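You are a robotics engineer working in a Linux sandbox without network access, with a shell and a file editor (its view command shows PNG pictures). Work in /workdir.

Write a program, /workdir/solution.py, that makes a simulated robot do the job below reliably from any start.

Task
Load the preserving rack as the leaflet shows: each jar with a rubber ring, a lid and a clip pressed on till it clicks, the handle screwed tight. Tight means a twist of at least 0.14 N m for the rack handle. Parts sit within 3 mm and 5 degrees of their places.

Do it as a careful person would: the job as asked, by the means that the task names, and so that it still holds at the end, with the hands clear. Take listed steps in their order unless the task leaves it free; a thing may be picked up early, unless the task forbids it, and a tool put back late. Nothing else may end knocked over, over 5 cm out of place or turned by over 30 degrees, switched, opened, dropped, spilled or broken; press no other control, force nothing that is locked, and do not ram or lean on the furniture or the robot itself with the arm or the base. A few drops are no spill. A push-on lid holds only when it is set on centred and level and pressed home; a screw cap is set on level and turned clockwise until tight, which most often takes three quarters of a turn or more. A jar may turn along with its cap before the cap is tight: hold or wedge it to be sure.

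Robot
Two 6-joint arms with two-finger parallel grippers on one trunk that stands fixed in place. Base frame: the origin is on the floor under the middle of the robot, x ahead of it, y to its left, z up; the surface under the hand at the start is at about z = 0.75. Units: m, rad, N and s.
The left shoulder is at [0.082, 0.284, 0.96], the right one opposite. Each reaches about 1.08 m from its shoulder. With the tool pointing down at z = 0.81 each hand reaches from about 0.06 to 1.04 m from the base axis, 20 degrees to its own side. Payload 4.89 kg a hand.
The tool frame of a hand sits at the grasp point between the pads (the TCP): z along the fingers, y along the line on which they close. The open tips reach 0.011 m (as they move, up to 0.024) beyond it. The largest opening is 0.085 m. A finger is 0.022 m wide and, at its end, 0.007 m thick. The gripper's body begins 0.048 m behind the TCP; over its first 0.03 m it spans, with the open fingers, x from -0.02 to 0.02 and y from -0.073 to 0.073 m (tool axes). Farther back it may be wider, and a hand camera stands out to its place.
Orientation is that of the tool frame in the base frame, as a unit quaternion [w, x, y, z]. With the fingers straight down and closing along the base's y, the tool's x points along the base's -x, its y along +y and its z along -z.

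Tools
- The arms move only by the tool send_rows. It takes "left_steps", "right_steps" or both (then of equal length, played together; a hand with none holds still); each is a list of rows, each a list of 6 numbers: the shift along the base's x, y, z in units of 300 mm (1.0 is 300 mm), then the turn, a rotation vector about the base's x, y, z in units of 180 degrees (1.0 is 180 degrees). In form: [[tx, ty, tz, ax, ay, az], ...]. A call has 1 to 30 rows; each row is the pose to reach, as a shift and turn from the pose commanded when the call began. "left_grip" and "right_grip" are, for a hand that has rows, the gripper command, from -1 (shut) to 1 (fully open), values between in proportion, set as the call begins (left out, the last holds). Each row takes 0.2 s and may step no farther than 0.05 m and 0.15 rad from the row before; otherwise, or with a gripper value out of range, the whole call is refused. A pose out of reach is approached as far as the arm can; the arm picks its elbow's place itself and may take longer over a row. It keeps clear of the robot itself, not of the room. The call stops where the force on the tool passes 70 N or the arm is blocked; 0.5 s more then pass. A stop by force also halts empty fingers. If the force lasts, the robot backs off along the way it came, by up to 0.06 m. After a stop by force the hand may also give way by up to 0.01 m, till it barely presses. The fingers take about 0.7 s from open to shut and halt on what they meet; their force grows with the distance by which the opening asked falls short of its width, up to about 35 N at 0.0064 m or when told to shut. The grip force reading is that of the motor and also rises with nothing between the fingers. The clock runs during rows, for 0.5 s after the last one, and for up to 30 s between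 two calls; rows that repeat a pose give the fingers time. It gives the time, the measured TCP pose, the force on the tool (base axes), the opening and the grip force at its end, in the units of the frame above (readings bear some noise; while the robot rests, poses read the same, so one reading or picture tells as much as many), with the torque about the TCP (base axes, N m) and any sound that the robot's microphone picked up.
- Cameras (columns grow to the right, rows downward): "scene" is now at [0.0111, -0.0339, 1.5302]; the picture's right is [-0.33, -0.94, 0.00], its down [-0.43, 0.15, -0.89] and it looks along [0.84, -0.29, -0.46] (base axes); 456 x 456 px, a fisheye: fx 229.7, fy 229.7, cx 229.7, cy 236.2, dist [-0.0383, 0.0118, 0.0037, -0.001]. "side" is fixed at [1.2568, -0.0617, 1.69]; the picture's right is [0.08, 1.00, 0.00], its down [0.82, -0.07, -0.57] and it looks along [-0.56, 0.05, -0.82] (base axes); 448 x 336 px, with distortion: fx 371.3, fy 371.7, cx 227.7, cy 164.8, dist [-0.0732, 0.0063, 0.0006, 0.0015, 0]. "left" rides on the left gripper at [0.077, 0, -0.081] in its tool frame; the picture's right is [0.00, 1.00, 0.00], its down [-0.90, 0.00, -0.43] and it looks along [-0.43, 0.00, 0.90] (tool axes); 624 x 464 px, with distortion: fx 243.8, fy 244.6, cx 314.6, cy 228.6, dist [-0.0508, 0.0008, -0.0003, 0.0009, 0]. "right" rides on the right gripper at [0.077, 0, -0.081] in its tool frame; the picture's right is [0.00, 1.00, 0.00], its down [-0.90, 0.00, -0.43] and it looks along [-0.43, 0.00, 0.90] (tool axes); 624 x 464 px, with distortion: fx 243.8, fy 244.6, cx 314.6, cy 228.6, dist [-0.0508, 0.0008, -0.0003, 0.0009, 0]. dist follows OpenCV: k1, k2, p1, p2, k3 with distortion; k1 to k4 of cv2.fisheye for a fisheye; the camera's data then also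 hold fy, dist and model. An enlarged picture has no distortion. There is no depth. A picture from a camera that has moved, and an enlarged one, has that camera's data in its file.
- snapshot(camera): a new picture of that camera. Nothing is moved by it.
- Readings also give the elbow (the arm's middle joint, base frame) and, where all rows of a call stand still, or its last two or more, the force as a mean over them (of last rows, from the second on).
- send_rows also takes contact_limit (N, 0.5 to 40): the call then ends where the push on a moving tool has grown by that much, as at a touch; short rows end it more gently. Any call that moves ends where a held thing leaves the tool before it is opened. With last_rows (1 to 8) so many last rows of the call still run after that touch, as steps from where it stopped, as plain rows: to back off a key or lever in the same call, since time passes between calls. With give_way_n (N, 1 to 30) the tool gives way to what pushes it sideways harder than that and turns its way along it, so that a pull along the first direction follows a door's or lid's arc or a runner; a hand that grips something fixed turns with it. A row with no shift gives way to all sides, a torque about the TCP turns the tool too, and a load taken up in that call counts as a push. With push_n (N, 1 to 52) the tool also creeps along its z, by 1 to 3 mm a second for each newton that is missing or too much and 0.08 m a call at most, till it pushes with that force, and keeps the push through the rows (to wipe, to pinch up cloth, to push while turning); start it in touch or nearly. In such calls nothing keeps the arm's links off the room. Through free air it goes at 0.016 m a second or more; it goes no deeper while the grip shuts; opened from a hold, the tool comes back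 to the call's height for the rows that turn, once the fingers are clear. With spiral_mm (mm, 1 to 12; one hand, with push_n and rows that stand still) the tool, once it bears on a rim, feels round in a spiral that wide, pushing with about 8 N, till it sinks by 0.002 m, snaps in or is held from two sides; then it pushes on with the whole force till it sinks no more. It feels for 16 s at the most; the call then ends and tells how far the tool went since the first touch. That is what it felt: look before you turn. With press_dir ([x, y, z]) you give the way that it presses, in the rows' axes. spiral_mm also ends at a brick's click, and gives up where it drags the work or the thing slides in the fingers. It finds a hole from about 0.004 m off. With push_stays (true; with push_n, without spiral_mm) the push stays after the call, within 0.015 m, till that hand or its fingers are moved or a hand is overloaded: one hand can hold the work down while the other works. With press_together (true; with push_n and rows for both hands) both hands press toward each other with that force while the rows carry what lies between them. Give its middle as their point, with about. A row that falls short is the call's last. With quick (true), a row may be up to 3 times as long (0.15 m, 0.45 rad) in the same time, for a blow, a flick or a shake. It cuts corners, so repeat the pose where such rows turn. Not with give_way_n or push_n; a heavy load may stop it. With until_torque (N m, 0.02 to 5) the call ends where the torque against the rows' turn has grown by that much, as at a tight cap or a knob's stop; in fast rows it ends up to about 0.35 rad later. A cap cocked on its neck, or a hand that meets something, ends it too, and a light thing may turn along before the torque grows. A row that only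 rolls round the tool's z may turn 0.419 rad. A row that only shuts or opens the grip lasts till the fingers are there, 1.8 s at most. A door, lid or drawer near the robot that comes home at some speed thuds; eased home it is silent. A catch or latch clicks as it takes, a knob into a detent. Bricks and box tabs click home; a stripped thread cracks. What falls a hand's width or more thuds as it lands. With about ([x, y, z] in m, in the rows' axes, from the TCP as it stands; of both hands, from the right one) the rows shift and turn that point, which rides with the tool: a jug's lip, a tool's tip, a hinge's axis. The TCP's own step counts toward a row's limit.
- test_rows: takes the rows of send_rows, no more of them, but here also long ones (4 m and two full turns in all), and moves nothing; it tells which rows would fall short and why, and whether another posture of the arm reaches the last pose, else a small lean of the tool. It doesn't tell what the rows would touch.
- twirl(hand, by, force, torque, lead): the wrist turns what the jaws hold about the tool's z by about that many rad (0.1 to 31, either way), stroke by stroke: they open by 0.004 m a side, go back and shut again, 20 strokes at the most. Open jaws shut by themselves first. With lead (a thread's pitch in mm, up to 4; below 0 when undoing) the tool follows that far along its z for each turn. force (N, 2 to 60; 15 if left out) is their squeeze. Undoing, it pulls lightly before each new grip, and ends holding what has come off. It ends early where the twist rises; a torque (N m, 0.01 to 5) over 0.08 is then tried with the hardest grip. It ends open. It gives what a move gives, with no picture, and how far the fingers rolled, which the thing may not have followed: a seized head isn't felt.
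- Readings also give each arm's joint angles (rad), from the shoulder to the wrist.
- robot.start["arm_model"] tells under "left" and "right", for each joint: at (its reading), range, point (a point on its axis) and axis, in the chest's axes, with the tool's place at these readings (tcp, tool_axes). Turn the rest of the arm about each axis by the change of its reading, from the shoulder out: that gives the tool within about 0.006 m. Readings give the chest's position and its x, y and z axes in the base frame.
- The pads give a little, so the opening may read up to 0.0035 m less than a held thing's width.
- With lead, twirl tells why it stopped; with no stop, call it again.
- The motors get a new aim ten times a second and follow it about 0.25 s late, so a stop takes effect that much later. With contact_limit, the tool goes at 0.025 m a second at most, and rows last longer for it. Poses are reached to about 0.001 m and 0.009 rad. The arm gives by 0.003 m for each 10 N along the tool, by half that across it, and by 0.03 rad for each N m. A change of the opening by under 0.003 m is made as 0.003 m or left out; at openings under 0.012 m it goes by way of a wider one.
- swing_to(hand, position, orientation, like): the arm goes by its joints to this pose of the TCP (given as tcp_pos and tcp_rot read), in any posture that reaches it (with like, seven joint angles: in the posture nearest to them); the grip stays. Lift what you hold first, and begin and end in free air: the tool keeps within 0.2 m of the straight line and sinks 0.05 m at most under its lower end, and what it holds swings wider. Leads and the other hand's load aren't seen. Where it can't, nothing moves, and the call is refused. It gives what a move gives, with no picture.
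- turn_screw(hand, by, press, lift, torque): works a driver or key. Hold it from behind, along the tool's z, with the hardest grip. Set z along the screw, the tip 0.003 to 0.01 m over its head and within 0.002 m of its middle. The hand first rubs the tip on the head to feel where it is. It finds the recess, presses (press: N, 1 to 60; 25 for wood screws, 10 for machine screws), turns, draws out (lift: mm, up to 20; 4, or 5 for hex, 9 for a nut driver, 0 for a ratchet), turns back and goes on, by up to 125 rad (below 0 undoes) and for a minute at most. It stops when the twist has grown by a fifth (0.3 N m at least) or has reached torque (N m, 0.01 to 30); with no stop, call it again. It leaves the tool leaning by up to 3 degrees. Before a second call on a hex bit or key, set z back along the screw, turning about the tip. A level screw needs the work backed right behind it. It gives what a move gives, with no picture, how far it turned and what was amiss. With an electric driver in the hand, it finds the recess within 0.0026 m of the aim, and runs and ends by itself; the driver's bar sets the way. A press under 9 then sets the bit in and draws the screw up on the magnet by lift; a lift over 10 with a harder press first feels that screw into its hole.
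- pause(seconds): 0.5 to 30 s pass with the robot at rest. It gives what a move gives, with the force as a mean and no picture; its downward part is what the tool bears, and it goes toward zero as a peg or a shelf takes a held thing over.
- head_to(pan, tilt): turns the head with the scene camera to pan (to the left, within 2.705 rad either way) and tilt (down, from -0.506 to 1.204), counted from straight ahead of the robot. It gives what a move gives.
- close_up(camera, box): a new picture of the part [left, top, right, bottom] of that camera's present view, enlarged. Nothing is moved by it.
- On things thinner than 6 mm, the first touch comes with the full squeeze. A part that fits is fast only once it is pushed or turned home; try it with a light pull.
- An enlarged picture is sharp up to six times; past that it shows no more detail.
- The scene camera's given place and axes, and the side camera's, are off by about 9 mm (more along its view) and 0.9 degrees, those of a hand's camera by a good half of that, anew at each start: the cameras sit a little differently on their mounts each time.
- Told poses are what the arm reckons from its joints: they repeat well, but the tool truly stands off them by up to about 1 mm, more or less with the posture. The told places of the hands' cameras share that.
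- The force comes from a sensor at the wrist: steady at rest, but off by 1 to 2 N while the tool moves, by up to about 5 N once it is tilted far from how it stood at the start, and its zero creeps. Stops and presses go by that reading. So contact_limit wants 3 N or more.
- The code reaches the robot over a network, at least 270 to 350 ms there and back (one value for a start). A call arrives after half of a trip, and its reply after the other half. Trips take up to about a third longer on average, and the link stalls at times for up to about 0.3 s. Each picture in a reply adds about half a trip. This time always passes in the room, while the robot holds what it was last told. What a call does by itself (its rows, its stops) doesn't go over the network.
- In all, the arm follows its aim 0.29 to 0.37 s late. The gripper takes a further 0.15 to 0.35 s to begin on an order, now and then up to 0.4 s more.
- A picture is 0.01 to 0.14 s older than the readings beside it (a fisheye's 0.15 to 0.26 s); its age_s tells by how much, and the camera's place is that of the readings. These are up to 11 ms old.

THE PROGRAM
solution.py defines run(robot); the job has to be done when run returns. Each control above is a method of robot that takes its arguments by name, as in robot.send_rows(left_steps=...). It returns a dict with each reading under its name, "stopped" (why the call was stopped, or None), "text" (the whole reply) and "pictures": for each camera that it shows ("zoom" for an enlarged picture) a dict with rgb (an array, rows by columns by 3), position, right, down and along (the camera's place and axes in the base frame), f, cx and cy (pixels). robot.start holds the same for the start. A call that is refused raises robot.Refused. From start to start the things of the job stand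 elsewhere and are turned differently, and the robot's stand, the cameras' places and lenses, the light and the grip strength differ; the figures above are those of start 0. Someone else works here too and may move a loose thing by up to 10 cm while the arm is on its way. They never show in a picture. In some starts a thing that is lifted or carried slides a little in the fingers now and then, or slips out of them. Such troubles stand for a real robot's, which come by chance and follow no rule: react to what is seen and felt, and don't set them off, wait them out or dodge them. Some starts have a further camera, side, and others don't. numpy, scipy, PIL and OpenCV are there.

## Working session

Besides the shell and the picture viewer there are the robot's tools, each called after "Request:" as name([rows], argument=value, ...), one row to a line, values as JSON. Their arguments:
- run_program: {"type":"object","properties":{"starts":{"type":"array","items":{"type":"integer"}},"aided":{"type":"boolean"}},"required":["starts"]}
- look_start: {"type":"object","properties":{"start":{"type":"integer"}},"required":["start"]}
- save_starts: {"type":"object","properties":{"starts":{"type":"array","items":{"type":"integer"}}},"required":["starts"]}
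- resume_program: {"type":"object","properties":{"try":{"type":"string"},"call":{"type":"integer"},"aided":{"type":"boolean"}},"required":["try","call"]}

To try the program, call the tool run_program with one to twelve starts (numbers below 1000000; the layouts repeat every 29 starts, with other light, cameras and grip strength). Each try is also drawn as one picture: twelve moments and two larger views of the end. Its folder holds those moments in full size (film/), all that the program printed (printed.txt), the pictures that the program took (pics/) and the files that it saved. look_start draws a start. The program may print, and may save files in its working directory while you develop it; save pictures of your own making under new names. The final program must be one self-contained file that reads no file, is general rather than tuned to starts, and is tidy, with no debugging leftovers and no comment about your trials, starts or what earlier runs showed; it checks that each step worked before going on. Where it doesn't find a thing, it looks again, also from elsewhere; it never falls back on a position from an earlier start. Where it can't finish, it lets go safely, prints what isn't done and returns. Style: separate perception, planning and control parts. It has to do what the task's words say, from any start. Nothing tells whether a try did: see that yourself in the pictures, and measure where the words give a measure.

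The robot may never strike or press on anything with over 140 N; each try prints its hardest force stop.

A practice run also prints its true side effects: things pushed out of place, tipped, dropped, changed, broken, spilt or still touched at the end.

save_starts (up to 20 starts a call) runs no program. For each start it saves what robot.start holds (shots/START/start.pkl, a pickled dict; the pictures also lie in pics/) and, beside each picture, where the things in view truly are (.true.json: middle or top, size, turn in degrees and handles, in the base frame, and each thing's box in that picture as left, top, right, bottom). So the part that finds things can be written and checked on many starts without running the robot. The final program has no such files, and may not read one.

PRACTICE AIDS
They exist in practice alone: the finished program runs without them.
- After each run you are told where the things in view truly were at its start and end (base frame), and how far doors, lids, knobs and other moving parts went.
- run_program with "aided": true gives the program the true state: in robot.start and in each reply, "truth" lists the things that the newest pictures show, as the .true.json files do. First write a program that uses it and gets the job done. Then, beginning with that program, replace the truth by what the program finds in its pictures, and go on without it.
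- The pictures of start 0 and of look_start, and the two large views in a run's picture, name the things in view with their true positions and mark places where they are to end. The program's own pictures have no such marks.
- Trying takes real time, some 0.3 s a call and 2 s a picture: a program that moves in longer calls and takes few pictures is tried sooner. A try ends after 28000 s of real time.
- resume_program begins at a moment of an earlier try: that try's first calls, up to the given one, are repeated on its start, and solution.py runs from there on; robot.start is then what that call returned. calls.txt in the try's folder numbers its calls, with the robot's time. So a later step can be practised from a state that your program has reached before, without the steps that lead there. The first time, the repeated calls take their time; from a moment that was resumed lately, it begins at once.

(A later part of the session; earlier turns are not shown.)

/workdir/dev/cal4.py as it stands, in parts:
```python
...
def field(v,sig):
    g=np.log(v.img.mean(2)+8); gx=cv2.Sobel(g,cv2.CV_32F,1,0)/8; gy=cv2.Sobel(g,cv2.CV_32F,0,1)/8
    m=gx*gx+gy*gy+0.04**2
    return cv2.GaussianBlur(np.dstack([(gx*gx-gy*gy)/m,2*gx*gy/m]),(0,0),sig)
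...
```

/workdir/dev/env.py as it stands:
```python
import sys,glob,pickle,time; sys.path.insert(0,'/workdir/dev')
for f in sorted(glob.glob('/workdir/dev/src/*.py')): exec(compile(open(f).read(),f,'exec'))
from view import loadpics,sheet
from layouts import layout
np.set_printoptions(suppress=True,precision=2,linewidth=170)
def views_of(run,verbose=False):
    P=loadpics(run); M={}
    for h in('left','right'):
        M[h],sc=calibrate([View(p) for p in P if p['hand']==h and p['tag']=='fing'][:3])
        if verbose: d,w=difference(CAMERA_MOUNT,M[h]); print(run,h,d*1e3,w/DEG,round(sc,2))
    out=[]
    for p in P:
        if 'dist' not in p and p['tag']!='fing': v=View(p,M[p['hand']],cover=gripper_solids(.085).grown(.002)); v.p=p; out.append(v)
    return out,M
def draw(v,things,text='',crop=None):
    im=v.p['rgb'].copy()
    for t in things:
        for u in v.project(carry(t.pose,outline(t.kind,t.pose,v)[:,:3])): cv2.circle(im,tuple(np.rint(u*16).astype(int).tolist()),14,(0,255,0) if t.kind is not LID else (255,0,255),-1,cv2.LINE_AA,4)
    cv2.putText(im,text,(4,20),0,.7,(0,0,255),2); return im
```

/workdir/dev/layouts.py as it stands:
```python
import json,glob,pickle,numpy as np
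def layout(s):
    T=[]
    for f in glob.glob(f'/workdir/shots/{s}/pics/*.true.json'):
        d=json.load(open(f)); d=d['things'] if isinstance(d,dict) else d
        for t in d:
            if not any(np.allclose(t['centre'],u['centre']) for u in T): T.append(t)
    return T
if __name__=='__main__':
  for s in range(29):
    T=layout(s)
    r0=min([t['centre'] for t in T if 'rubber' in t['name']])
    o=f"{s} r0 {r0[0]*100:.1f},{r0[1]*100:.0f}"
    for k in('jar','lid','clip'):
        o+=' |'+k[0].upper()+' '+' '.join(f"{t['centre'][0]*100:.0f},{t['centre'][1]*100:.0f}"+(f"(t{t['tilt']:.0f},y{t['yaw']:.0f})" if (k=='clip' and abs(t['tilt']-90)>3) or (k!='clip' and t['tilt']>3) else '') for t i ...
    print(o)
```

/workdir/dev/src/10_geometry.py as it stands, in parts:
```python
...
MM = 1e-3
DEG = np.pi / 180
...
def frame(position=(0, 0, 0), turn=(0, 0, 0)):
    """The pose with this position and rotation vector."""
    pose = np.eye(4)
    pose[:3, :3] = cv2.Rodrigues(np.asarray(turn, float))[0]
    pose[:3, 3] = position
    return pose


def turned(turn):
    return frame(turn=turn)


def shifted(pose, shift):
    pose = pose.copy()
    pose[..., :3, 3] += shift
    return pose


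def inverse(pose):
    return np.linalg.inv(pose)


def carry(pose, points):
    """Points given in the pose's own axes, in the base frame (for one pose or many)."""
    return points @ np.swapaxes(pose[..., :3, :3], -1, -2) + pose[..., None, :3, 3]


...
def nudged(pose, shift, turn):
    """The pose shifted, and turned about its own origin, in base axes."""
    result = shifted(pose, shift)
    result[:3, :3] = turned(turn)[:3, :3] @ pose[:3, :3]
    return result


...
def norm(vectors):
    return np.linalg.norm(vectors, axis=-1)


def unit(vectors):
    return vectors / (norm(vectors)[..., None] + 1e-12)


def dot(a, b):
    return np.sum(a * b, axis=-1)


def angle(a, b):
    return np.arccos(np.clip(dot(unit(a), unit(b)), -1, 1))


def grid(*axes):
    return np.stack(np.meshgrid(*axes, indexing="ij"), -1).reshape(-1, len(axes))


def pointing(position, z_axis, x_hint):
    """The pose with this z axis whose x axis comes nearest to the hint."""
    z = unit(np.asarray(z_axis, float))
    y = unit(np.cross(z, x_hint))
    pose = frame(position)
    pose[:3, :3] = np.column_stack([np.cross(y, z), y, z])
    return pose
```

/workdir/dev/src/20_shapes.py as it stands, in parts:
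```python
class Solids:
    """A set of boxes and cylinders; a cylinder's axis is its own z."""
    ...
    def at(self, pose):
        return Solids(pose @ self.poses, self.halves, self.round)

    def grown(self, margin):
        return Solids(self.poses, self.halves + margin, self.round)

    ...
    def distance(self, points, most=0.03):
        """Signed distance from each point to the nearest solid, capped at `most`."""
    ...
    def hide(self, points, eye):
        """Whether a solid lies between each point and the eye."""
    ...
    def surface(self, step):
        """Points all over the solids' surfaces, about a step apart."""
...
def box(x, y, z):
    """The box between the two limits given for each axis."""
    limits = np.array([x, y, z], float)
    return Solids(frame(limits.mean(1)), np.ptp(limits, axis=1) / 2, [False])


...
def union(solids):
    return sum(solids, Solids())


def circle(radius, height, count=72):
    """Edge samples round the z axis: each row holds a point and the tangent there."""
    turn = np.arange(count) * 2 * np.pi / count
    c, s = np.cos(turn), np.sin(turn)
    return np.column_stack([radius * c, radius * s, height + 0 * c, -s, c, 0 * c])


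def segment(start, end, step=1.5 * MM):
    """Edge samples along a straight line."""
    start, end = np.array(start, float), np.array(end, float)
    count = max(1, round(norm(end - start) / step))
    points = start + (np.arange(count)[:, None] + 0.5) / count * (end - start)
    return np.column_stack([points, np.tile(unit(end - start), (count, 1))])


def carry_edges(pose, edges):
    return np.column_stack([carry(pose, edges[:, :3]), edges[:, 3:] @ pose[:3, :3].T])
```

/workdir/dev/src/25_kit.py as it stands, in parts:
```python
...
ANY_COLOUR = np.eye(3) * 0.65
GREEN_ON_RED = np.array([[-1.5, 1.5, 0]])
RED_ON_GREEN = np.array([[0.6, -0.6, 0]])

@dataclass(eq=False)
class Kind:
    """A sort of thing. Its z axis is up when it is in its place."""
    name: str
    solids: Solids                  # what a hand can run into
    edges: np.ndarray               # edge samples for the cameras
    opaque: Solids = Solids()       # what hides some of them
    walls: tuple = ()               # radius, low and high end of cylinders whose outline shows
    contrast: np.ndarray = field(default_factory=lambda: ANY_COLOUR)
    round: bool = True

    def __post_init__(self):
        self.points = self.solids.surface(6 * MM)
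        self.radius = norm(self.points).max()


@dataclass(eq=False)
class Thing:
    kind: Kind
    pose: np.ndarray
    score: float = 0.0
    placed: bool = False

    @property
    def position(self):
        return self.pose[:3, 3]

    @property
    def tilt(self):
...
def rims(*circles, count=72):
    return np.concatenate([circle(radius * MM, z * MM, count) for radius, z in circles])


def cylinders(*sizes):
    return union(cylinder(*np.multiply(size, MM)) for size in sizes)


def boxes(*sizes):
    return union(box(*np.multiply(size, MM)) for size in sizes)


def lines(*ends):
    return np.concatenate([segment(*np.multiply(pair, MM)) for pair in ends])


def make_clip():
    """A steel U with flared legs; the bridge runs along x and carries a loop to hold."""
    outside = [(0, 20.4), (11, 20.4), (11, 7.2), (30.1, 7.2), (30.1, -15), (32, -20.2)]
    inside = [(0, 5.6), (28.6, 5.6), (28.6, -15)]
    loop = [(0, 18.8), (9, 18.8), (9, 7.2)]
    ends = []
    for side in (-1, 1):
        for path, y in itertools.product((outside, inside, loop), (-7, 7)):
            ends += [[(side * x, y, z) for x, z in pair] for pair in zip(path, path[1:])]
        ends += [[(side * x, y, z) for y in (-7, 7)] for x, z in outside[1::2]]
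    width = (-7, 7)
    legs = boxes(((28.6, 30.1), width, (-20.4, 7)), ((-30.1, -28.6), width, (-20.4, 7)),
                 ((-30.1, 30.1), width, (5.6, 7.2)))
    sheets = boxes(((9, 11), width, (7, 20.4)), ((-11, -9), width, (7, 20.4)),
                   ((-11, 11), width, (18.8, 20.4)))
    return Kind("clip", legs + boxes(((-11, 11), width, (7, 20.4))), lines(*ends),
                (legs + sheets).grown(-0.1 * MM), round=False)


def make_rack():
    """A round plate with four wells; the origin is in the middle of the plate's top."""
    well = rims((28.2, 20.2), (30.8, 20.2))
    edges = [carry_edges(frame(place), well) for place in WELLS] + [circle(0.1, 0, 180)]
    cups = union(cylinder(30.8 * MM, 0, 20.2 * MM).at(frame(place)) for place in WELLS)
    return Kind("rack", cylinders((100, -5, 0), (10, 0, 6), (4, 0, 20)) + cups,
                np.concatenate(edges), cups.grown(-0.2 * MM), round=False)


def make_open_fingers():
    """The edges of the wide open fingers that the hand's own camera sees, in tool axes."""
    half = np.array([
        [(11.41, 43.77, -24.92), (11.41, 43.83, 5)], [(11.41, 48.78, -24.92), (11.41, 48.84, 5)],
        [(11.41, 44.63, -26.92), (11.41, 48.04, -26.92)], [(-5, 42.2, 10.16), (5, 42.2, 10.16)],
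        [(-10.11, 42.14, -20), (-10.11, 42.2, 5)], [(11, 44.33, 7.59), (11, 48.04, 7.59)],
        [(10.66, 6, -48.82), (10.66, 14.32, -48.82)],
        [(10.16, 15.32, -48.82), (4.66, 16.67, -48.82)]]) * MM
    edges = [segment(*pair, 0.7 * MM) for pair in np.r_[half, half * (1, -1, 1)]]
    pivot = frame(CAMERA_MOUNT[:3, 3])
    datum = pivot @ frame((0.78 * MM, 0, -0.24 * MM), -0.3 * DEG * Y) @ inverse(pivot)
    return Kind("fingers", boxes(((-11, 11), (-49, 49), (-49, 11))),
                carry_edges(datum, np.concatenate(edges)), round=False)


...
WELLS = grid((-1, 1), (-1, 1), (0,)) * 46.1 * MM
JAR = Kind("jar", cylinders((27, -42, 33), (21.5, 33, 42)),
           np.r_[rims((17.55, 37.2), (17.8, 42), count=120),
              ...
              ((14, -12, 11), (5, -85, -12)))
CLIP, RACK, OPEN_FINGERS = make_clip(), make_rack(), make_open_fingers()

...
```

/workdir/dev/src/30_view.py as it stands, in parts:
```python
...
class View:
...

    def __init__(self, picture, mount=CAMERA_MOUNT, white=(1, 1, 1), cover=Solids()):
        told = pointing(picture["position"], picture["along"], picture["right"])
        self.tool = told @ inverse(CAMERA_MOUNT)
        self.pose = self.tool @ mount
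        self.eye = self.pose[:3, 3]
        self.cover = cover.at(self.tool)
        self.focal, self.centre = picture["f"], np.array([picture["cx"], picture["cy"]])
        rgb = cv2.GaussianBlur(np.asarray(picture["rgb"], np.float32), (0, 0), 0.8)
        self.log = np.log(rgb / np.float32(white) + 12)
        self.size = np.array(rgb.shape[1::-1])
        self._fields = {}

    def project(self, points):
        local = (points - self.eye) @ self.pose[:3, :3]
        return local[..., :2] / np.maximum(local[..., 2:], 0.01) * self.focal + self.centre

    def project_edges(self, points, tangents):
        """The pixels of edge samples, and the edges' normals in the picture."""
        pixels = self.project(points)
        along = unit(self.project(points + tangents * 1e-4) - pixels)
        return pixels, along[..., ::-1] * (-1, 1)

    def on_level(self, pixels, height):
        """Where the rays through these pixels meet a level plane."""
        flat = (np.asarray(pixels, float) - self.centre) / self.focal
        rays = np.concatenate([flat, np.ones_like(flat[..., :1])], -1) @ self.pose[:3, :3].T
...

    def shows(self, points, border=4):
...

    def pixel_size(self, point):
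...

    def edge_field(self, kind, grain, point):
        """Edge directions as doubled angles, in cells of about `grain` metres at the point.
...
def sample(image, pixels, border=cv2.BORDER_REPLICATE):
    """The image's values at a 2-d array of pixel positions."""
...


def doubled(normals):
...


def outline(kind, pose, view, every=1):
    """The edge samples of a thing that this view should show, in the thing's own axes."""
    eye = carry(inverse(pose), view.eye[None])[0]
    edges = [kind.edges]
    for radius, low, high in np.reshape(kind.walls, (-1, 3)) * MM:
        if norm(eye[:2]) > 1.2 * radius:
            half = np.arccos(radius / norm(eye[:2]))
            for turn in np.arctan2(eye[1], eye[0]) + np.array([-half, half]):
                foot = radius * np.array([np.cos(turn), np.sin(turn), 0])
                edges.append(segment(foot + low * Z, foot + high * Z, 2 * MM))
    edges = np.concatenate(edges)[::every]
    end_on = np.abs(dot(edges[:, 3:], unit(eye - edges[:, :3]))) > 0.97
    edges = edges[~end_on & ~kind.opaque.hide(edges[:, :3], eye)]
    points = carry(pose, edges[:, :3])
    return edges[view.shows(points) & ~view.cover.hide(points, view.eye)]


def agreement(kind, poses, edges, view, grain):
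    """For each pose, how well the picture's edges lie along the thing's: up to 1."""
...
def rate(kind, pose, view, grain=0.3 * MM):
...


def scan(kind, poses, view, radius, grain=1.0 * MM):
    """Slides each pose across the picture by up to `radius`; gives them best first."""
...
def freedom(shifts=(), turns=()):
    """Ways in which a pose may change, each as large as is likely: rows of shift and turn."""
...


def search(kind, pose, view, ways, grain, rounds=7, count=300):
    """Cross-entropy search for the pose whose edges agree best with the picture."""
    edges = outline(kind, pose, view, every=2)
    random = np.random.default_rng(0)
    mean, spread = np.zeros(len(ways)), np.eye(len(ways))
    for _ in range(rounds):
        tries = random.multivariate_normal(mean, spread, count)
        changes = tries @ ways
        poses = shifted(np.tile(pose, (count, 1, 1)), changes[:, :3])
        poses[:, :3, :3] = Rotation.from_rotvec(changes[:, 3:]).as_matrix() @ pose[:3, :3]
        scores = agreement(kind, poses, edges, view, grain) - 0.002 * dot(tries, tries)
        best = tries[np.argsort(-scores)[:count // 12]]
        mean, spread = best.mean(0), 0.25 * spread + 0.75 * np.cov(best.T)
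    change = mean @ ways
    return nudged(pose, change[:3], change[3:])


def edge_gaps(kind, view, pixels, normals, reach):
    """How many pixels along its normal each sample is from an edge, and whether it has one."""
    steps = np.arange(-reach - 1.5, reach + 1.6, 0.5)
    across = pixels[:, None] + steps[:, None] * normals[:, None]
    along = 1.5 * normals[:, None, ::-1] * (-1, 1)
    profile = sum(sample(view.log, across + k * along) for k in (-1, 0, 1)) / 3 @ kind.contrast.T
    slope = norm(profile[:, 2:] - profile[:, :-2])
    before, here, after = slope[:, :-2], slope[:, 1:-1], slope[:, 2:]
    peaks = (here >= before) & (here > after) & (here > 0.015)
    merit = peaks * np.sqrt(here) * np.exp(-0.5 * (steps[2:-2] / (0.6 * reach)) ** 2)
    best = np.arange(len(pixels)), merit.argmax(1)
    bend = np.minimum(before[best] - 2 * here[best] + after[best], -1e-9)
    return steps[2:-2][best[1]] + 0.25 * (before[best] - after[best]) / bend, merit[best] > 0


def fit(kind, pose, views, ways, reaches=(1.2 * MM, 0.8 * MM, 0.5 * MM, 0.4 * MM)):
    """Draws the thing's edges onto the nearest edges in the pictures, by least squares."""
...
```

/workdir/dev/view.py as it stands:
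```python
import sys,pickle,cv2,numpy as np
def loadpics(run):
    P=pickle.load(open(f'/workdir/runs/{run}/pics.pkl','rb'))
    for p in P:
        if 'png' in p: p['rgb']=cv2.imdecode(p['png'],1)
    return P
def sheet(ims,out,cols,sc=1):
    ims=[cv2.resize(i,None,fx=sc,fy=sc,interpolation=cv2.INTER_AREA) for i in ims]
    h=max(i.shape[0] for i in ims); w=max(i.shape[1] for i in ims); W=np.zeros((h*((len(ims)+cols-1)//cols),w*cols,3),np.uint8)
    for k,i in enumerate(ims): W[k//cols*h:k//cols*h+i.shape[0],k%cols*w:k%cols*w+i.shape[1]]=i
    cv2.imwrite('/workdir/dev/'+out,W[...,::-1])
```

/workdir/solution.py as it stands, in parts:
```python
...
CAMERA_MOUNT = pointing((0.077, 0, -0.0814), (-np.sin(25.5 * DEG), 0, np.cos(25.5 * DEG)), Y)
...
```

View /workdir/dev/a.png

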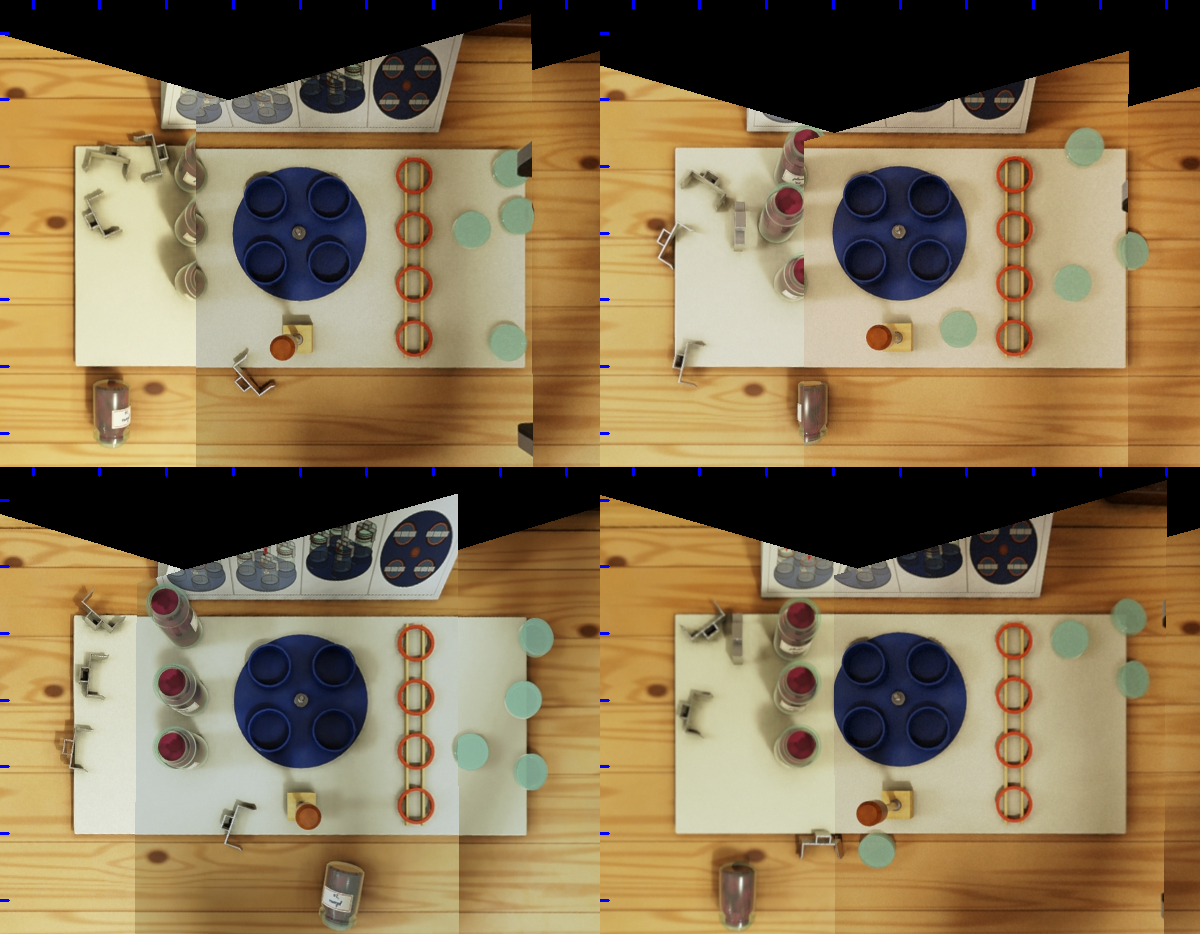

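```bash
cd /workdir && python3 - <<'E'
p='dev/src/30_view.py'; s=open(p).read()
i=s.index('def search('); j=s.index('def edge_gaps')
s=s[:i]+'''def search(kind, pose, view, ways, grain, ground=None, rounds=7, count=240):
    """Cross-entropy search for the pose whose edges agree best with the picture.

    With `ground` given, the thing has to rest on it."""
    edges = outline(kind, pose, view, every=2)
    if ground is not None:
        underside = kind.points[np.argsort(ground.distance(carry(pose, kind.points)))[:160:2]]
    random = np.random.default_rng(0)
    mean, spread = np.zeros(len(ways)), np.eye(len(ways))
    for _ in range(rounds):
        tries = random.multivariate_normal(mean, spread, count)
        changes = tries @ ways
        poses = shifted(np.tile(pose, (count, 1, 1)), changes[:, :3])
        poses[:, :3, :3] = Rotation.from_rotvec(changes[:, 3:]).as_matrix() @ pose[:3, :3]
        scores = agreement(kind, poses, edges, view, grain) - 0.002 * dot(tries, tries)
        if ground is not None:
            scores -= unrest(ground, carry(poses, underside))
        best = tries[np.argsort(-scores)[:count // 10]]
        mean, spread = best.mean(0), 0.25 * spread + 0.75 * np.cov(best.T)
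    change = mean @ ways
    return nudged(pose, change[:3], change[3:])


def unrest(ground, points):
    """The penalty for a thing with these surface points if it floats or is sunk."""
    return 0.02 * np.maximum(np.abs(ground.distance(points).min(-1)) / MM - 1, 0)


'''+s[j:]
s=s.replace('''mount=CAMERA_MOUNT, white=(1, 1, 1), cover''','''mount=CAMERA_MOUNT, cover''').replace("np.log(rgb / np.float32(white) + 12)","np.log(rgb + 12)")
open(p,'w').write(s)
E
cat > dev/src/32_locate.py <<'E'


TABLE_TOP = 0.750
BOARD_THICKNESS = 12 * MM
RACK_THICKNESS = 5 * MM
WORKSPACE = np.array([(0.36, -0.70), (1.10, 0.48)])
LEVEL_WAYS = freedom([X * 2 * MM, Y * 2 * MM], [Z * 5 * DEG])


class Bench:
    """What stays put: table, board, rack and the leaflet that leans behind the board."""

    def __init__(self, rack, sides):
        """`sides` are the board's limits along the rack's x and y."""
        self.rack, self.sides = rack, sides
        self.board_top = rack[2, 3] - RACK_THICKNESS
        self.table_top = self.board_top - BOARD_THICKNESS
        self.origin = shifted(rack, -RACK_THICKNESS * Z)
        self.board = box(*sides, (-0.1, 0)).at(self.origin)
        self.ground = box((-1, 3), (-2, 2), (self.table_top - 0.1, self.table_top)) + self.board
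        foot = self.origin @ frame((sides[0, 1] + 0.02, 0, -BOARD_THICKNESS), Y * 20 * DEG)
        self.behind = (box((0, 0.1), (-0.23, 0.25), (0, 0.31)).at(foot)
                       + box((sides[0, 1] + 0.13, 1), (-1, 1), (-0.1, 0.4)).at(self.origin))

    def inside_board(self, points):
        """How far inside the board's outline each point lies; negative outside."""
        local = carry(inverse(self.origin), points.reshape(-1, 3))[:, :2]
        depth = np.minimum(local - self.sides[:, 0], self.sides[:, 1] - local).min(-1)
        return depth.reshape(points.shape[:-1])

    def before_leaflet(self, points):
        local = (points - self.origin[:3, 3]) @ self.origin[:3, :3]
        beside = np.abs(local[..., 1]) > 0.24
        return local[..., 0] < self.sides[0, 1] + np.where(beside, 0.08, 0.02)


def level_postures(kind):
    """The ways in which a thing stands or lies on a level surface."""
    spins = [turned(Z * turn) for turn in np.arange(24) * 15 * DEG]
    lying = [spin @ turned(X * 90 * DEG) for spin in spins]
    return {JAR: [np.eye(4)] + lying, CLIP: spins[:12] + lying}.get(kind, [np.eye(4)])


def leaning_postures(kind):
    """The ways in which a thing leans on an edge."""
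    if kind is CLIP:
        return [lying @ turned(way * 24 * DEG)
                for lying in level_postures(CLIP)[12:] for way in (X, -X, Z, -Z)]
    if kind in (LID, RING):
        return [turned(way[:3] * 20 * DEG) for way in circle(1, 0, 8)]
    return []


def set_down(kind, pose, view, pixel, height):
    """The pose slid along the pixel's ray till the thing's lowest point is at that height."""
    under = pose[2, 3] - carry(pose, kind.points)[:, 2].min()
    return shifted(pose, view.on_level(pixel, height + under) - pose[:3, 3])


def free_ways(kind, pose, view, across, deep, turn):
    """All the ways a thing can move, but for a round thing's spin."""
    sight = pointing(0 * Z, pose[:3, 3] - view.eye, view.pose[:3, 0])[:3, :3].T
    axes = pose[:3, :3].T[:2 if kind.round else 3]
    return freedom(sight * [[across], [across], [deep]], axes * turn)


def refine(kind, pose, view, ways):
    """The thing fitted to the picture, moving only in these ways."""
    pose = search(kind, pose, view, ways, 0.7 * MM, rounds=5, count=40 * len(ways))
    pose = fit(kind, pose, [view], ways)
    return Thing(kind, pose, rate(kind, pose, view))


def refine_freely(kind, pose, view, ground=None):
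    """The thing fitted to the picture in any posture; resting on the ground, if given."""
    for grain, size in ((1.0 * MM, 1), (0.5 * MM, 0.5)):
        ways = free_ways(kind, pose, view, 1.5 * MM, 6 * MM, 8 * DEG) * size
        pose = search(kind, pose, view, ways, grain, ground)
    deep = 4 * MM if ground is None else 0.3 * MM
    pose = fit(kind, pose, [view], free_ways(kind, pose, view, 2 * MM, deep, 4 * DEG))
    penalty = 0.02 if ground is None else 0.02 + unrest(ground, carry(pose, kind.points))
    return Thing(kind, pose, rate(kind, pose, view) - penalty)


def best_of(things):
    return max(things, key=lambda thing: thing.score, default=None)


def locate_resting(kind, view, pixel, radius, bench, least=0.0):
    """The best match near this pixel for a thing on the table, the board or its edge."""
    spot = view.on_level(pixel, bench.board_top)
    inside, span = bench.inside_board(spot), radius + kind.radius
    heights = [height for height, possible in ((bench.board_top, inside > -span),
                                               (bench.table_top, inside < span)) if possible]
    level, results = [], []
    for height in heights:
        guesses = [set_down(kind, pose, view, pixel, height) for pose in level_postures(kind)]
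        level += [guess for guess in scan(kind, guesses, view, radius)[:4] if (
            bench.inside_board(guess.position) > -6 * MM if height == bench.board_top
            else bench.inside_board(carry(guess.pose, kind.points)).max() < 6 * MM)]
    for guess in sorted(level, key=lambda thing: -thing.score)[:3]:
        if guess.score > least:
            ways = LEVEL_WAYS[:2] if kind.round and guess.tilt < DEG else LEVEL_WAYS
            results.append(refine(kind, guess.pose, view, ways))
    if abs(inside) < span and leaning_postures(kind):
        guesses = [set_down(kind, pose, view, pixel, bench.table_top)
                   for pose in leaning_postures(kind)]
        leaning = [guess for guess in scan(kind, guesses, view, radius)[:12] if guess.score > least
                   and unrest(bench.board, carry(guess.pose, kind.points)) < 0.12]
        results += [refine_freely(kind, guess.pose, view, bench.ground) for guess in leaning[:3]]
    return best_of(results)


def locate_aloft(kind, view, pixel, radius, heights):
    """The best match near this pixel for a roughly upright thing at one of these heights."""
    guesses = [shifted(pose, view.on_level(pixel, height))
               for height in heights for pose in [np.eye(4)] + leaning_postures(kind)]
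    level = scan(kind, guesses[::len(guesses) // len(heights)], view, radius)[:1]
    upright = freedom(np.eye(3) * [[2 * MM], [2 * MM], [6 * MM]])
    return best_of([refine(kind, guess.pose, view, upright) for guess in level]
                   + [refine_freely(kind, guess.pose, view)
                      for guess in level + scan(kind, guesses, view, radius)[:2]])


def hint(kind, view, white):
    """A rough map of where in the picture things of this kind may be."""
    red, green, blue = np.moveaxis(view.log - np.float32(white), -1, 0)
    if kind is CLIP:
        corners = cv2.cornerMinEigenVal(green, int(0.008 / view.pixel_size(view.target)) + 2)
        return np.minimum(np.sqrt(np.maximum(corners, 0)) * 25, 1)
    if kind is JAR:
        return (green < -0.45) & (blue - green > -0.15) & (blue - red < 0.12) & (green > -2.4)
    if kind is LID:
        return (green - red > 0.07) & (green - blue > 0)
    if kind is RACK:
        return blue - red > 0.4
    return (red - green > 0.5) & (blue - green < -0.15)


def candidates(kind, view, white, bench=None, known=()):
    """Pixels where a thing of this kind may be, apart from the things already known."""
    likely = hint(kind, view, white).astype(np.float32)
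    pixels = grid(np.arange(0, view.size[1], 4), np.arange(0, view.size[0], 4))[:, ::-1]
    points = view.on_level(pixels, TABLE_TOP + 0.02)
    allowed = np.all((points[:, :2] > WORKSPACE[0]) & (points[:, :2] < WORKSPACE[1]), axis=1)
    allowed &= ~(view.cover + union(known).grown(3 * MM)).hide(points - 0.01 * unit(view.eye - points), view.eye)
    if bench is not None:
        allowed &= bench.before_leaflet(points)
    shape = -(-view.size[::-1] // 4)
    likely = cv2.resize(likely, tuple(shape[::-1]), interpolation=cv2.INTER_AREA) * allowed.reshape(shape)
    cell = 4 * view.pixel_size(view.target)
    likely = cv2.GaussianBlur(likely, (0, 0), (0.04 if kind is RACK else 0.013) / cell).ravel()
    found = []
    while likely.max() > 0.08 and len(found) < 12:
        peak = likely.argmax()
        found.append(pixels[peak].astype(float))
        likely[norm(pixels - pixels[peak]) * cell / 4 < (0.12 if kind is RACK else 0.036)] = 0
    return found


def find_rack(view, white):
    """The rack, turned so that its x axis points away from the robot, or None."""
    results = []
    for pixel in candidates(RACK, view, white)[:2]:
        place = view.on_level(pixel, TABLE_TOP + BOARD_THICKNESS + RACK_THICKNESS)
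        guesses = [frame(place, Z * turn) for turn in np.arange(-42, 45, 6) * DEG]
        results += [refine(RACK, guess.pose, view, LEVEL_WAYS)
                    for guess in scan(RACK, guesses, view, 0.04, 2 * MM)[:1]]
    return best_of(results)


def find_board(views, rack):
    """The board's limits along the rack's x and y: where its white gives way to wood."""
    sides = np.zeros((2, 2))
    steps = np.arange(0.105, 0.45, MM)
    for axis, sign in itertools.product((0, 1), (-1, 1)):
        abreast = np.arange(-0.1, 0.1, 0.004)[:, None, None] * np.eye(3)[1 - axis]
        points = abreast + sign * steps[:, None] * np.eye(3)[axis] - RACK_THICKNESS * Z
        points = carry(rack, points.reshape(-1, 3)).reshape(points.shape)
        wood, seen = np.zeros(len(steps)), np.zeros(len(steps))
        for view in views:
            colour = sample(view.log, view.project(points))
            shown = view.shows(points)
            wood += np.sum(shown & (colour[..., 0] - colour[..., 2] > 0.6), axis=0)
            seen += shown.sum(0)
        share = wood / np.maximum(seen, 1)
        wide = np.convolve(share > 0.6, np.ones(12), "valid") > 11.5
        sides[axis, int(sign > 0)] = sign * steps[wide.argmax() if wide.any() else -1]
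    return sides


def board_white(view, rack):
    """The board's colour in this view, taken from round the rack."""
    points = carry(rack, circle(0.115, -RACK_THICKNESS)[:, :3])
    points = points[view.shows(points)]
    return np.median(sample(view.log, view.project(points)[None])[0], axis=0)
E
python3 - <<'E'
p='/workdir/dev/src/30_view.py'; s=open(p).read()
s=s.replace("        self._fields = {}\n","        self.target = self.on_level(self.size / 2, TABLE_TOP)\n        self._fields = {}\n"); open(p,'w').write(s)
E
cat > /tmp/t4.py <<'E'
exec(open('/workdir/dev/env.py').read())
kind={'jar':JAR,'lid':LID,'clip':CLIP,'ring':RING,'handle':HANDLE}[sys.argv[1]]; ims=[]; E=[]
rng=np.random.default_rng(0)
for s in(2,9,11,23,4):
    vs,M=views_of(f'011_start{s}'); r0=np.array(min(t['centre'] for t in layout(s) if 'rubber' in t['name'])); rack=r0+[.155,.17,0]; rack[2]=.767
    B=Bench(frame(rack),np.array([[-.2,.128],[-.338,.337]]))
    for v in vs:
        if v.p['tag']!=kind.name: continue
        c=v.p['centre']; t0=time.time()
        px=v.project(c+rng.uniform(-.008,.008,3)*[1,1,0])
        th=locate_aloft(kind,v,px,.015,[.76,.775,.79]) if kind is RING else locate_resting(kind,v,px,.015,B)
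        e=(th.position-c)*1e3; E.append([*e,th.tilt/DEG-v.p['tilt'],th.score,time.time()-t0,v.p['tilt'],s]); ims.append(draw(v,[th],f"{s} {e.round(1)} t{th.tilt/DEG:.0f}/{v.p['tilt']} {th.score:.2f}"))
E=np.array(E); print(kind.name,len(E),'median',np.median(E,0)[:6],'mad',np.median(np.abs(E-np.median(E,0)),0)[:5]*1.48,'min score',E[:,4].min())
o=np.argsort(-(norm(E[:,:3]-np.median(E[:,:3],0))+np.abs(E[:,3])/2)); print(E[o[:6]])
sheet([ims[i] for i in list(o[:3])],sys.argv[2],3,.8)
E
export OMP_NUM_THREADS=1; python3 /tmp/t4.py clip a.png & python3 /tmp/t4.py jar b.png > /tmp/o2; wait; cat /tmp/o2;  python3 /tmp/t4.py lid c.png & python3 /tmp/t4.py ring d.png > /tmp/o2; wait; cat /tmp/o2
```

```text
clip 40 median [ 0.   -0.26  0.    0.    0.6   0.55] mad [0.48 0.42 0.   0.   0.06] min score 0.5085315047608874
[[ -2.96  -0.18   4.89 -17.06   0.72   0.61 117.    11.  ]
 [ -1.94  -0.09   2.41   7.02   0.75   0.66  71.    23.  ]
 [ -1.14  -1.48  -0.22   7.77   0.68   0.65  91.     4.  ]
 [ -0.33   0.06   2.58  -4.31   0.67   0.65  77.     2.  ]
 [ -1.43  -0.8    2.71   2.21   0.78   0.69  71.    23.  ]
 [  0.22  -0.46   2.46  -2.91   0.64   0.63  77.     2.  ]]
jar 40 median [ 0.32 -0.45  0.    0.    0.62  0.18] mad [0.52 0.33 0.   0.   0.06] min score 0.23151925074836843
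[[17.12 -5.88  0.    0.    0.23  0.17 90.    9.  ]
 [17.19 -0.45  0.    0.    0.4   0.22 90.    4.  ]
 [12.7   0.09  0.    0.    0.27  0.16 90.   23.  ]
 [-6.52  0.55  0.    0.    0.32  0.18 90.    9.  ]
 [ 6.25 -0.06  0.    0.    0.31  0.17 90.   23.  ]
 [ 6.11 -0.78  0.    0.    0.35  0.18 90.    4.  ]]
lid 40 median [-0.19  0.04  0.5   0.    0.84  0.09] mad [1.09 0.4  0.   0.   0.05] min score 0.7340796794980979
[[-1.92  0.45 -0.47 -5.17  0.74  0.2  25.    9.  ]
 [-2.1   0.93 -0.4  -3.91  0.78  0.21 18.    9.  ]
 [-1.15  0.53 -0.85 -4.71  0.78  0.2  20.   11.  ]
 [ 0.95  0.81 -0.28 -4.95  0.76  0.21 22.   23.  ]
 [-0.46  0.69  0.41 -5.57  0.78  0.22 21.   11.  ]
 [ 0.18  0.51  0.81 -5.42  0.82  0.2  18.   23.  ]]
ring 10 median [ 0.19 -0.37 -1.42  0.    0.84  0.15] mad [0.5  0.37 0.74 0.   0.02] min score 0.8074634622108393
[[ 0.61  0.29 -2.76  0.    0.85  0.16  0.    2.  ]
 [ 1.28 -0.37 -2.34  0.    0.82  0.15  0.   23.  ]
 [-1.01 -0.57 -1.42  0.    0.85  0.15  0.    9.  ]
 [ 1.06 -0.37 -0.64  0.    0.82  0.15  0.   23.  ]
 [-0.91 -0.66 -1.67  0.    0.83  0.16  0.    9.  ]
 [ 0.36  0.35 -0.87  0.    0.85  0.15  0.    2.  ]]
```

```bash
cd /workdir && cat > /tmp/t5.py <<'E'
exec(open('/workdir/dev/env.py').read())
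from scipy.ndimage import maximum_filter
for kind,zc,rs,zs in((LID,.7685,np.arange(20,29.1,.125),np.arange(-9,10,.25)),(RING,.7705,np.arange(20,29.1,.125),np.arange(-6,6,.25))):
  A={}
  for s in(2,9,11,23,4):
    vs,M=views_of(f'011_start{s}')
    for v in vs:
        if v.p['tag']!=kind.name or v.p['tilt']>0: continue
        c=v.p['centre'].copy(); c[2]=zc if c[2]>.76 else zc-.012; pose=frame(c)
        # only the sideways error is taken out
        side=unit(np.cross(Z,v.eye-c)); pose=fit(kind,pose,[v],freedom([side*.002]))
        eye=carry(inverse(pose),v.eye[None])[0]; a0=np.arctan2(eye[1],eye[0]); im,cell=v.edge_field(kind,.0002,c)
        for name,arc in(('near',np.linspace(-1.5,1.5,40)),('far',np.linspace(1.64,4.64,40))):
            a=a0+arc; G=grid(zs,rs)*MM; P=np.stack([G[:,1:]*np.cos(a),G[:,1:]*np.sin(a),G[:,:1]+0*a],-1); T=np.stack([-np.sin(a),np.cos(a),0*a],-1)@pose[:3,:3].T
            px,n=v.project_edges(carry(pose,P.reshape(-1,3)).reshape(P.shape),T)
            m=dot(sample(im,(px+.5)/cell-.5),doubled(n)).mean(1).reshape(len(zs),len(rs)); A.setdefault(name,[]).append(m)
  for k in A:
    m=np.mean(A[k],0); pk=np.argwhere((m==maximum_filter(m,(7,5)))&(m>.3)); print(kind.name,k,len(A[k]),sorted([(float(round(m[i,j],2)),float(rs[j]),float(zs[i])) for i,j in pk])[::-1][:6])
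    if kind is LID: print([ (float(rs[j]),float(zs[i])) for i,j in (np.unravel_index(m.argmax(),m.shape) for m in A[k])])
E
python3 /tmp/t5.py
```

```text
lid near 24 [(0.65, 27.0, 5.0)]
[(26.875, 6.75), (26.875, 6.0), (26.875, 7.0), (27.0, 4.75), (26.875, 7.5), (27.0, 5.0), (26.875, 6.25), (26.875, 8.0), (27.5, 1.75), (26.875, 5.75), (27.375, 1.0), (27.75, -1.0), (27.25, 3.75), (27.0, 5.25), (27.125, 4.5), (27.125, 4.5), (26.625, 9.0), (27.125, 3.0), (27.0, 5.75), (27.0, 5.25), (26.875, 6.0), (27.125, 4.75), (27.0, 5.75), (27.25, 4.25)]
lid far 24 [(0.7, 26.875, 5.5)]
[(26.75, 7.0), (26.875, 6.25), (26.875, 6.5), (26.875, 5.25), (26.875, 6.75), (27.0, 5.5), (26.875, 6.5), (26.75, 7.75), (27.375, 1.0), (26.75, 6.25), (27.125, 1.75), (27.75, -2.5), (27.125, 3.5), (27.0, 5.0), (27.0, 4.25), (26.875, 4.5), (26.5, 9.25), (27.0, 3.5), (27.0, 5.5), (26.875, 5.75), (26.75, 6.75), (27.0, 4.75), (27.125, 5.25), (27.25, 3.75)]
ring near 10 [(0.7, 27.0, -0.25), (0.69, 22.0, 0.25)]
ring far 10 [(0.7, 22.25, -1.75), (0.69, 27.125, 0.0)]
```

```bash
cd /workdir && python3 - <<'E'
p='dev/src/25_kit.py'; s=open(p).read()
s=s.replace('''    edges: np.ndarray               # edge samples for the cameras
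    opaque: Solids = Solids()       # what hides some of them
    walls: tuple = ()               # radius, low and high end of cylinders whose outline shows
    contrast: np.ndarray = field(default_factory=lambda: ANY_COLOUR)
    round: bool = True
''','''    looks: tuple                    # how it looks from above and, if that differs, from the side
    contrast: np.ndarray            # the colour differences in which its edges show
    round: bool = True
''')
s=s.replace('''@dataclass(eq=False)
class Kind:''','''@dataclass(eq=False)
class Look:
    """The edges that a camera sees of a thing, as edge samples in the thing's axes."""
    edges: np.ndarray = field(default_factory=lambda: np.zeros((0, 6)))
    opaque: Solids = Solids()       # what hides some of them
    near: tuple = ()                # radius and height (mm) of rims that show toward the eye
    far: tuple = ()                 # and of those that show away from it
    walls: tuple = ()               # radius and height (mm) of both ends of round walls

    def seen_from(self, eye):
        bearing, distance = np.arctan2(eye[1], eye[0]), norm(eye[:2])
        edges = [self.edges]
        for sign, circles in ((1, self.near), (-1, self.far)):
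            for radius, height in np.reshape(circles, (-1, 2)) * MM:
                rim = circle(radius, height)
                edges.append(rim[sign * dot(rim[:, :2], eye[:2] - rim[:, :2]) > 0])
        for radius, low, top_radius, high in np.reshape(self.walls, (-1, 4)) * MM:
            if distance > 1.2 * radius:
                for turn in bearing + np.arccos(radius / distance) * np.array([-1, 1]):
                    out = np.array([np.cos(turn), np.sin(turn), 0])
                    edges.append(segment(radius * out + low * Z, top_radius * out + high * Z))
        edges = np.concatenate(edges)
        end_on = np.abs(dot(edges[:, 3:], unit(eye - edges[:, :3]))) > 0.97
        return edges[~end_on & ~self.opaque.hide(edges[:, :3], eye)]


@dataclass(eq=False)
class Kind:''')
s=s.replace('''    return Kind("clip", legs + boxes(((-11, 11), width, (7, 20.4))), lines(*ends),
                (legs + sheets).grown(-0.1 * MM), round=False)''','''    look = Look(lines(*ends), (legs + sheets).grown(-0.1 * MM))
    return Kind("clip", legs + boxes(((-11, 11), width, (7, 20.4))), (look,), ANY_COLOUR, False)''')
s=s.replace('''    return Kind("rack", cylinders((100, -5, 0), (10, 0, 6), (4, 0, 20)) + cups,
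                np.concatenate(edges), cups.grown(-0.2 * MM), round=False)''','''    look = Look(np.concatenate(edges), cups.grown(-0.2 * MM))
    return Kind("rack", cylinders((100, -5, 0), (10, 0, 6), (4, 0, 20)) + cups, (look,),
                ANY_COLOUR, False)''')
s=s.replace('''    return Kind("fingers", boxes(((-11, 11), (-49, 49), (-49, 11))),
                carry_edges(datum, np.concatenate(edges)), round=False)''','''    look = Look(carry_edges(datum, np.concatenate(edges)))
    return Kind("fingers", boxes(((-11, 11), (-49, 49), (-49, 11))), (look,), ANY_COLOUR, False)''')
i=s.index('JAR = Kind'); j=s.index('CLIP, RACK, OPEN')
s=s[:i]+'''PLUMS = cylinders((24, -37, 17), (17, 17, 36.8))
JAR = Kind("jar", cylinders((27, -42, 33), (21.5, 33, 42)), (
    Look(np.r_[rims((17.55, 37.2), (17.8, 42), count=120), rims((27, 33), (21.5, 40))], PLUMS,
         near=((27, 26.5), (25, 25), (27.1, -39)), walls=((27, -39, 27, 17),)),
    Look(rims((24.4, -37.7), (17.55, 37.2), (20, 42), (27, 33)), PLUMS, walls=(
        (24.6, -37, 24.6, 16), (24.6, 16, 17.6, 26), (17.6, 26, 17.6, 37), (27, -39, 27, 17),
        (27, 27, 27, 33), (21.5, 33, 21.5, 40)))), LIGHT_AND_BLUE)
RING = Kind("ring", cylinders((27, -1.5, 1.5)), (
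    Look(near=((27, -1), (22.2, 1)), far=((27, 1), (22.2, -1))),), RED_ON_GREEN)
LID = Kind("lid", cylinders((27, -6.5, 6.5)), (Look(rims((26.9, 6.2), count=120)),), GREEN_ON_RED)
HANDLE = Kind("handle", cylinders((14, -12, 15), (5, -90, -12), (8, -110, -90)), (
    Look(rims((14, 11), (10, 15), (14, -12)), cylinders((13.8, -11.8, 11)),
         walls=((14, -12, 14, 11), (5, -85, 5, -12))),), ANY_COLOUR)
'''+s[j:]
s=s.replace("GREEN_ON_RED = ","LIGHT_AND_BLUE = np.array([[0.3, 0.5, 0.2], [-1, 0, 1]])\nGREEN_ON_RED = ")
open(p,'w').write(s)
p='dev/src/30_view.py'; s=open(p).read()
i=s.index("    edges = [kind.edges]"); j=s.index("    points = carry(pose, edges[:, :3])\n    return edges[view.shows")
s=s[:i]+'''    edges = kind.looks[-1 if angle(eye, Z) > 66 * DEG else 0].seen_from(eye)[::every]
'''+s[j:]
open(p,'w').write(s)
E
export OMP_NUM_THREADS=1; python3 /tmp/t4.py ring a.png & python3 /tmp/t4.py jar b.png > /tmp/o2; wait; cat /tmp/o2
```

```text
ring 10 median [ 0.27 -0.4  -0.7   0.    0.9   0.18] mad [0.41 0.42 0.52 0.   0.01] min score 0.8851659296052754
[[-0.98 -0.74 -1.31  0.    0.91  0.18  0.    9.  ]
 [-0.75 -0.63 -1.45  0.    0.91  0.16  0.    9.  ]
 [ 1.33 -0.37 -0.33  0.    0.9   0.18  0.   23.  ]
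 [ 1.24 -0.45 -0.57  0.    0.9   0.17  0.   23.  ]
 [ 0.45  0.28 -0.29  0.    0.89  0.16  0.    4.  ]
 [ 0.61  0.28 -0.63  0.    0.91  0.19  0.    2.  ]]
jar 40 median [ 0.25 -0.43  0.    0.    0.65  0.18] mad [0.44 0.34 0.   0.   0.07] min score 0.3317293541705262
[[ 2.63 -1.24  0.    0.    0.33  0.16 90.    9.  ]
 [-1.62 -0.18  0.    0.    0.61  0.16 90.    9.  ]
 [ 0.95  0.15  0.    0.    0.66  0.16  0.   11.  ]
 [ 0.43  0.45  0.    0.    0.71  0.22  0.    2.  ]
 [ 0.71  0.33  0.    0.    0.77  0.21  0.    2.  ]
 [-0.23 -1.14  0.    0.    0.67  0.18  0.    4.  ]]
```

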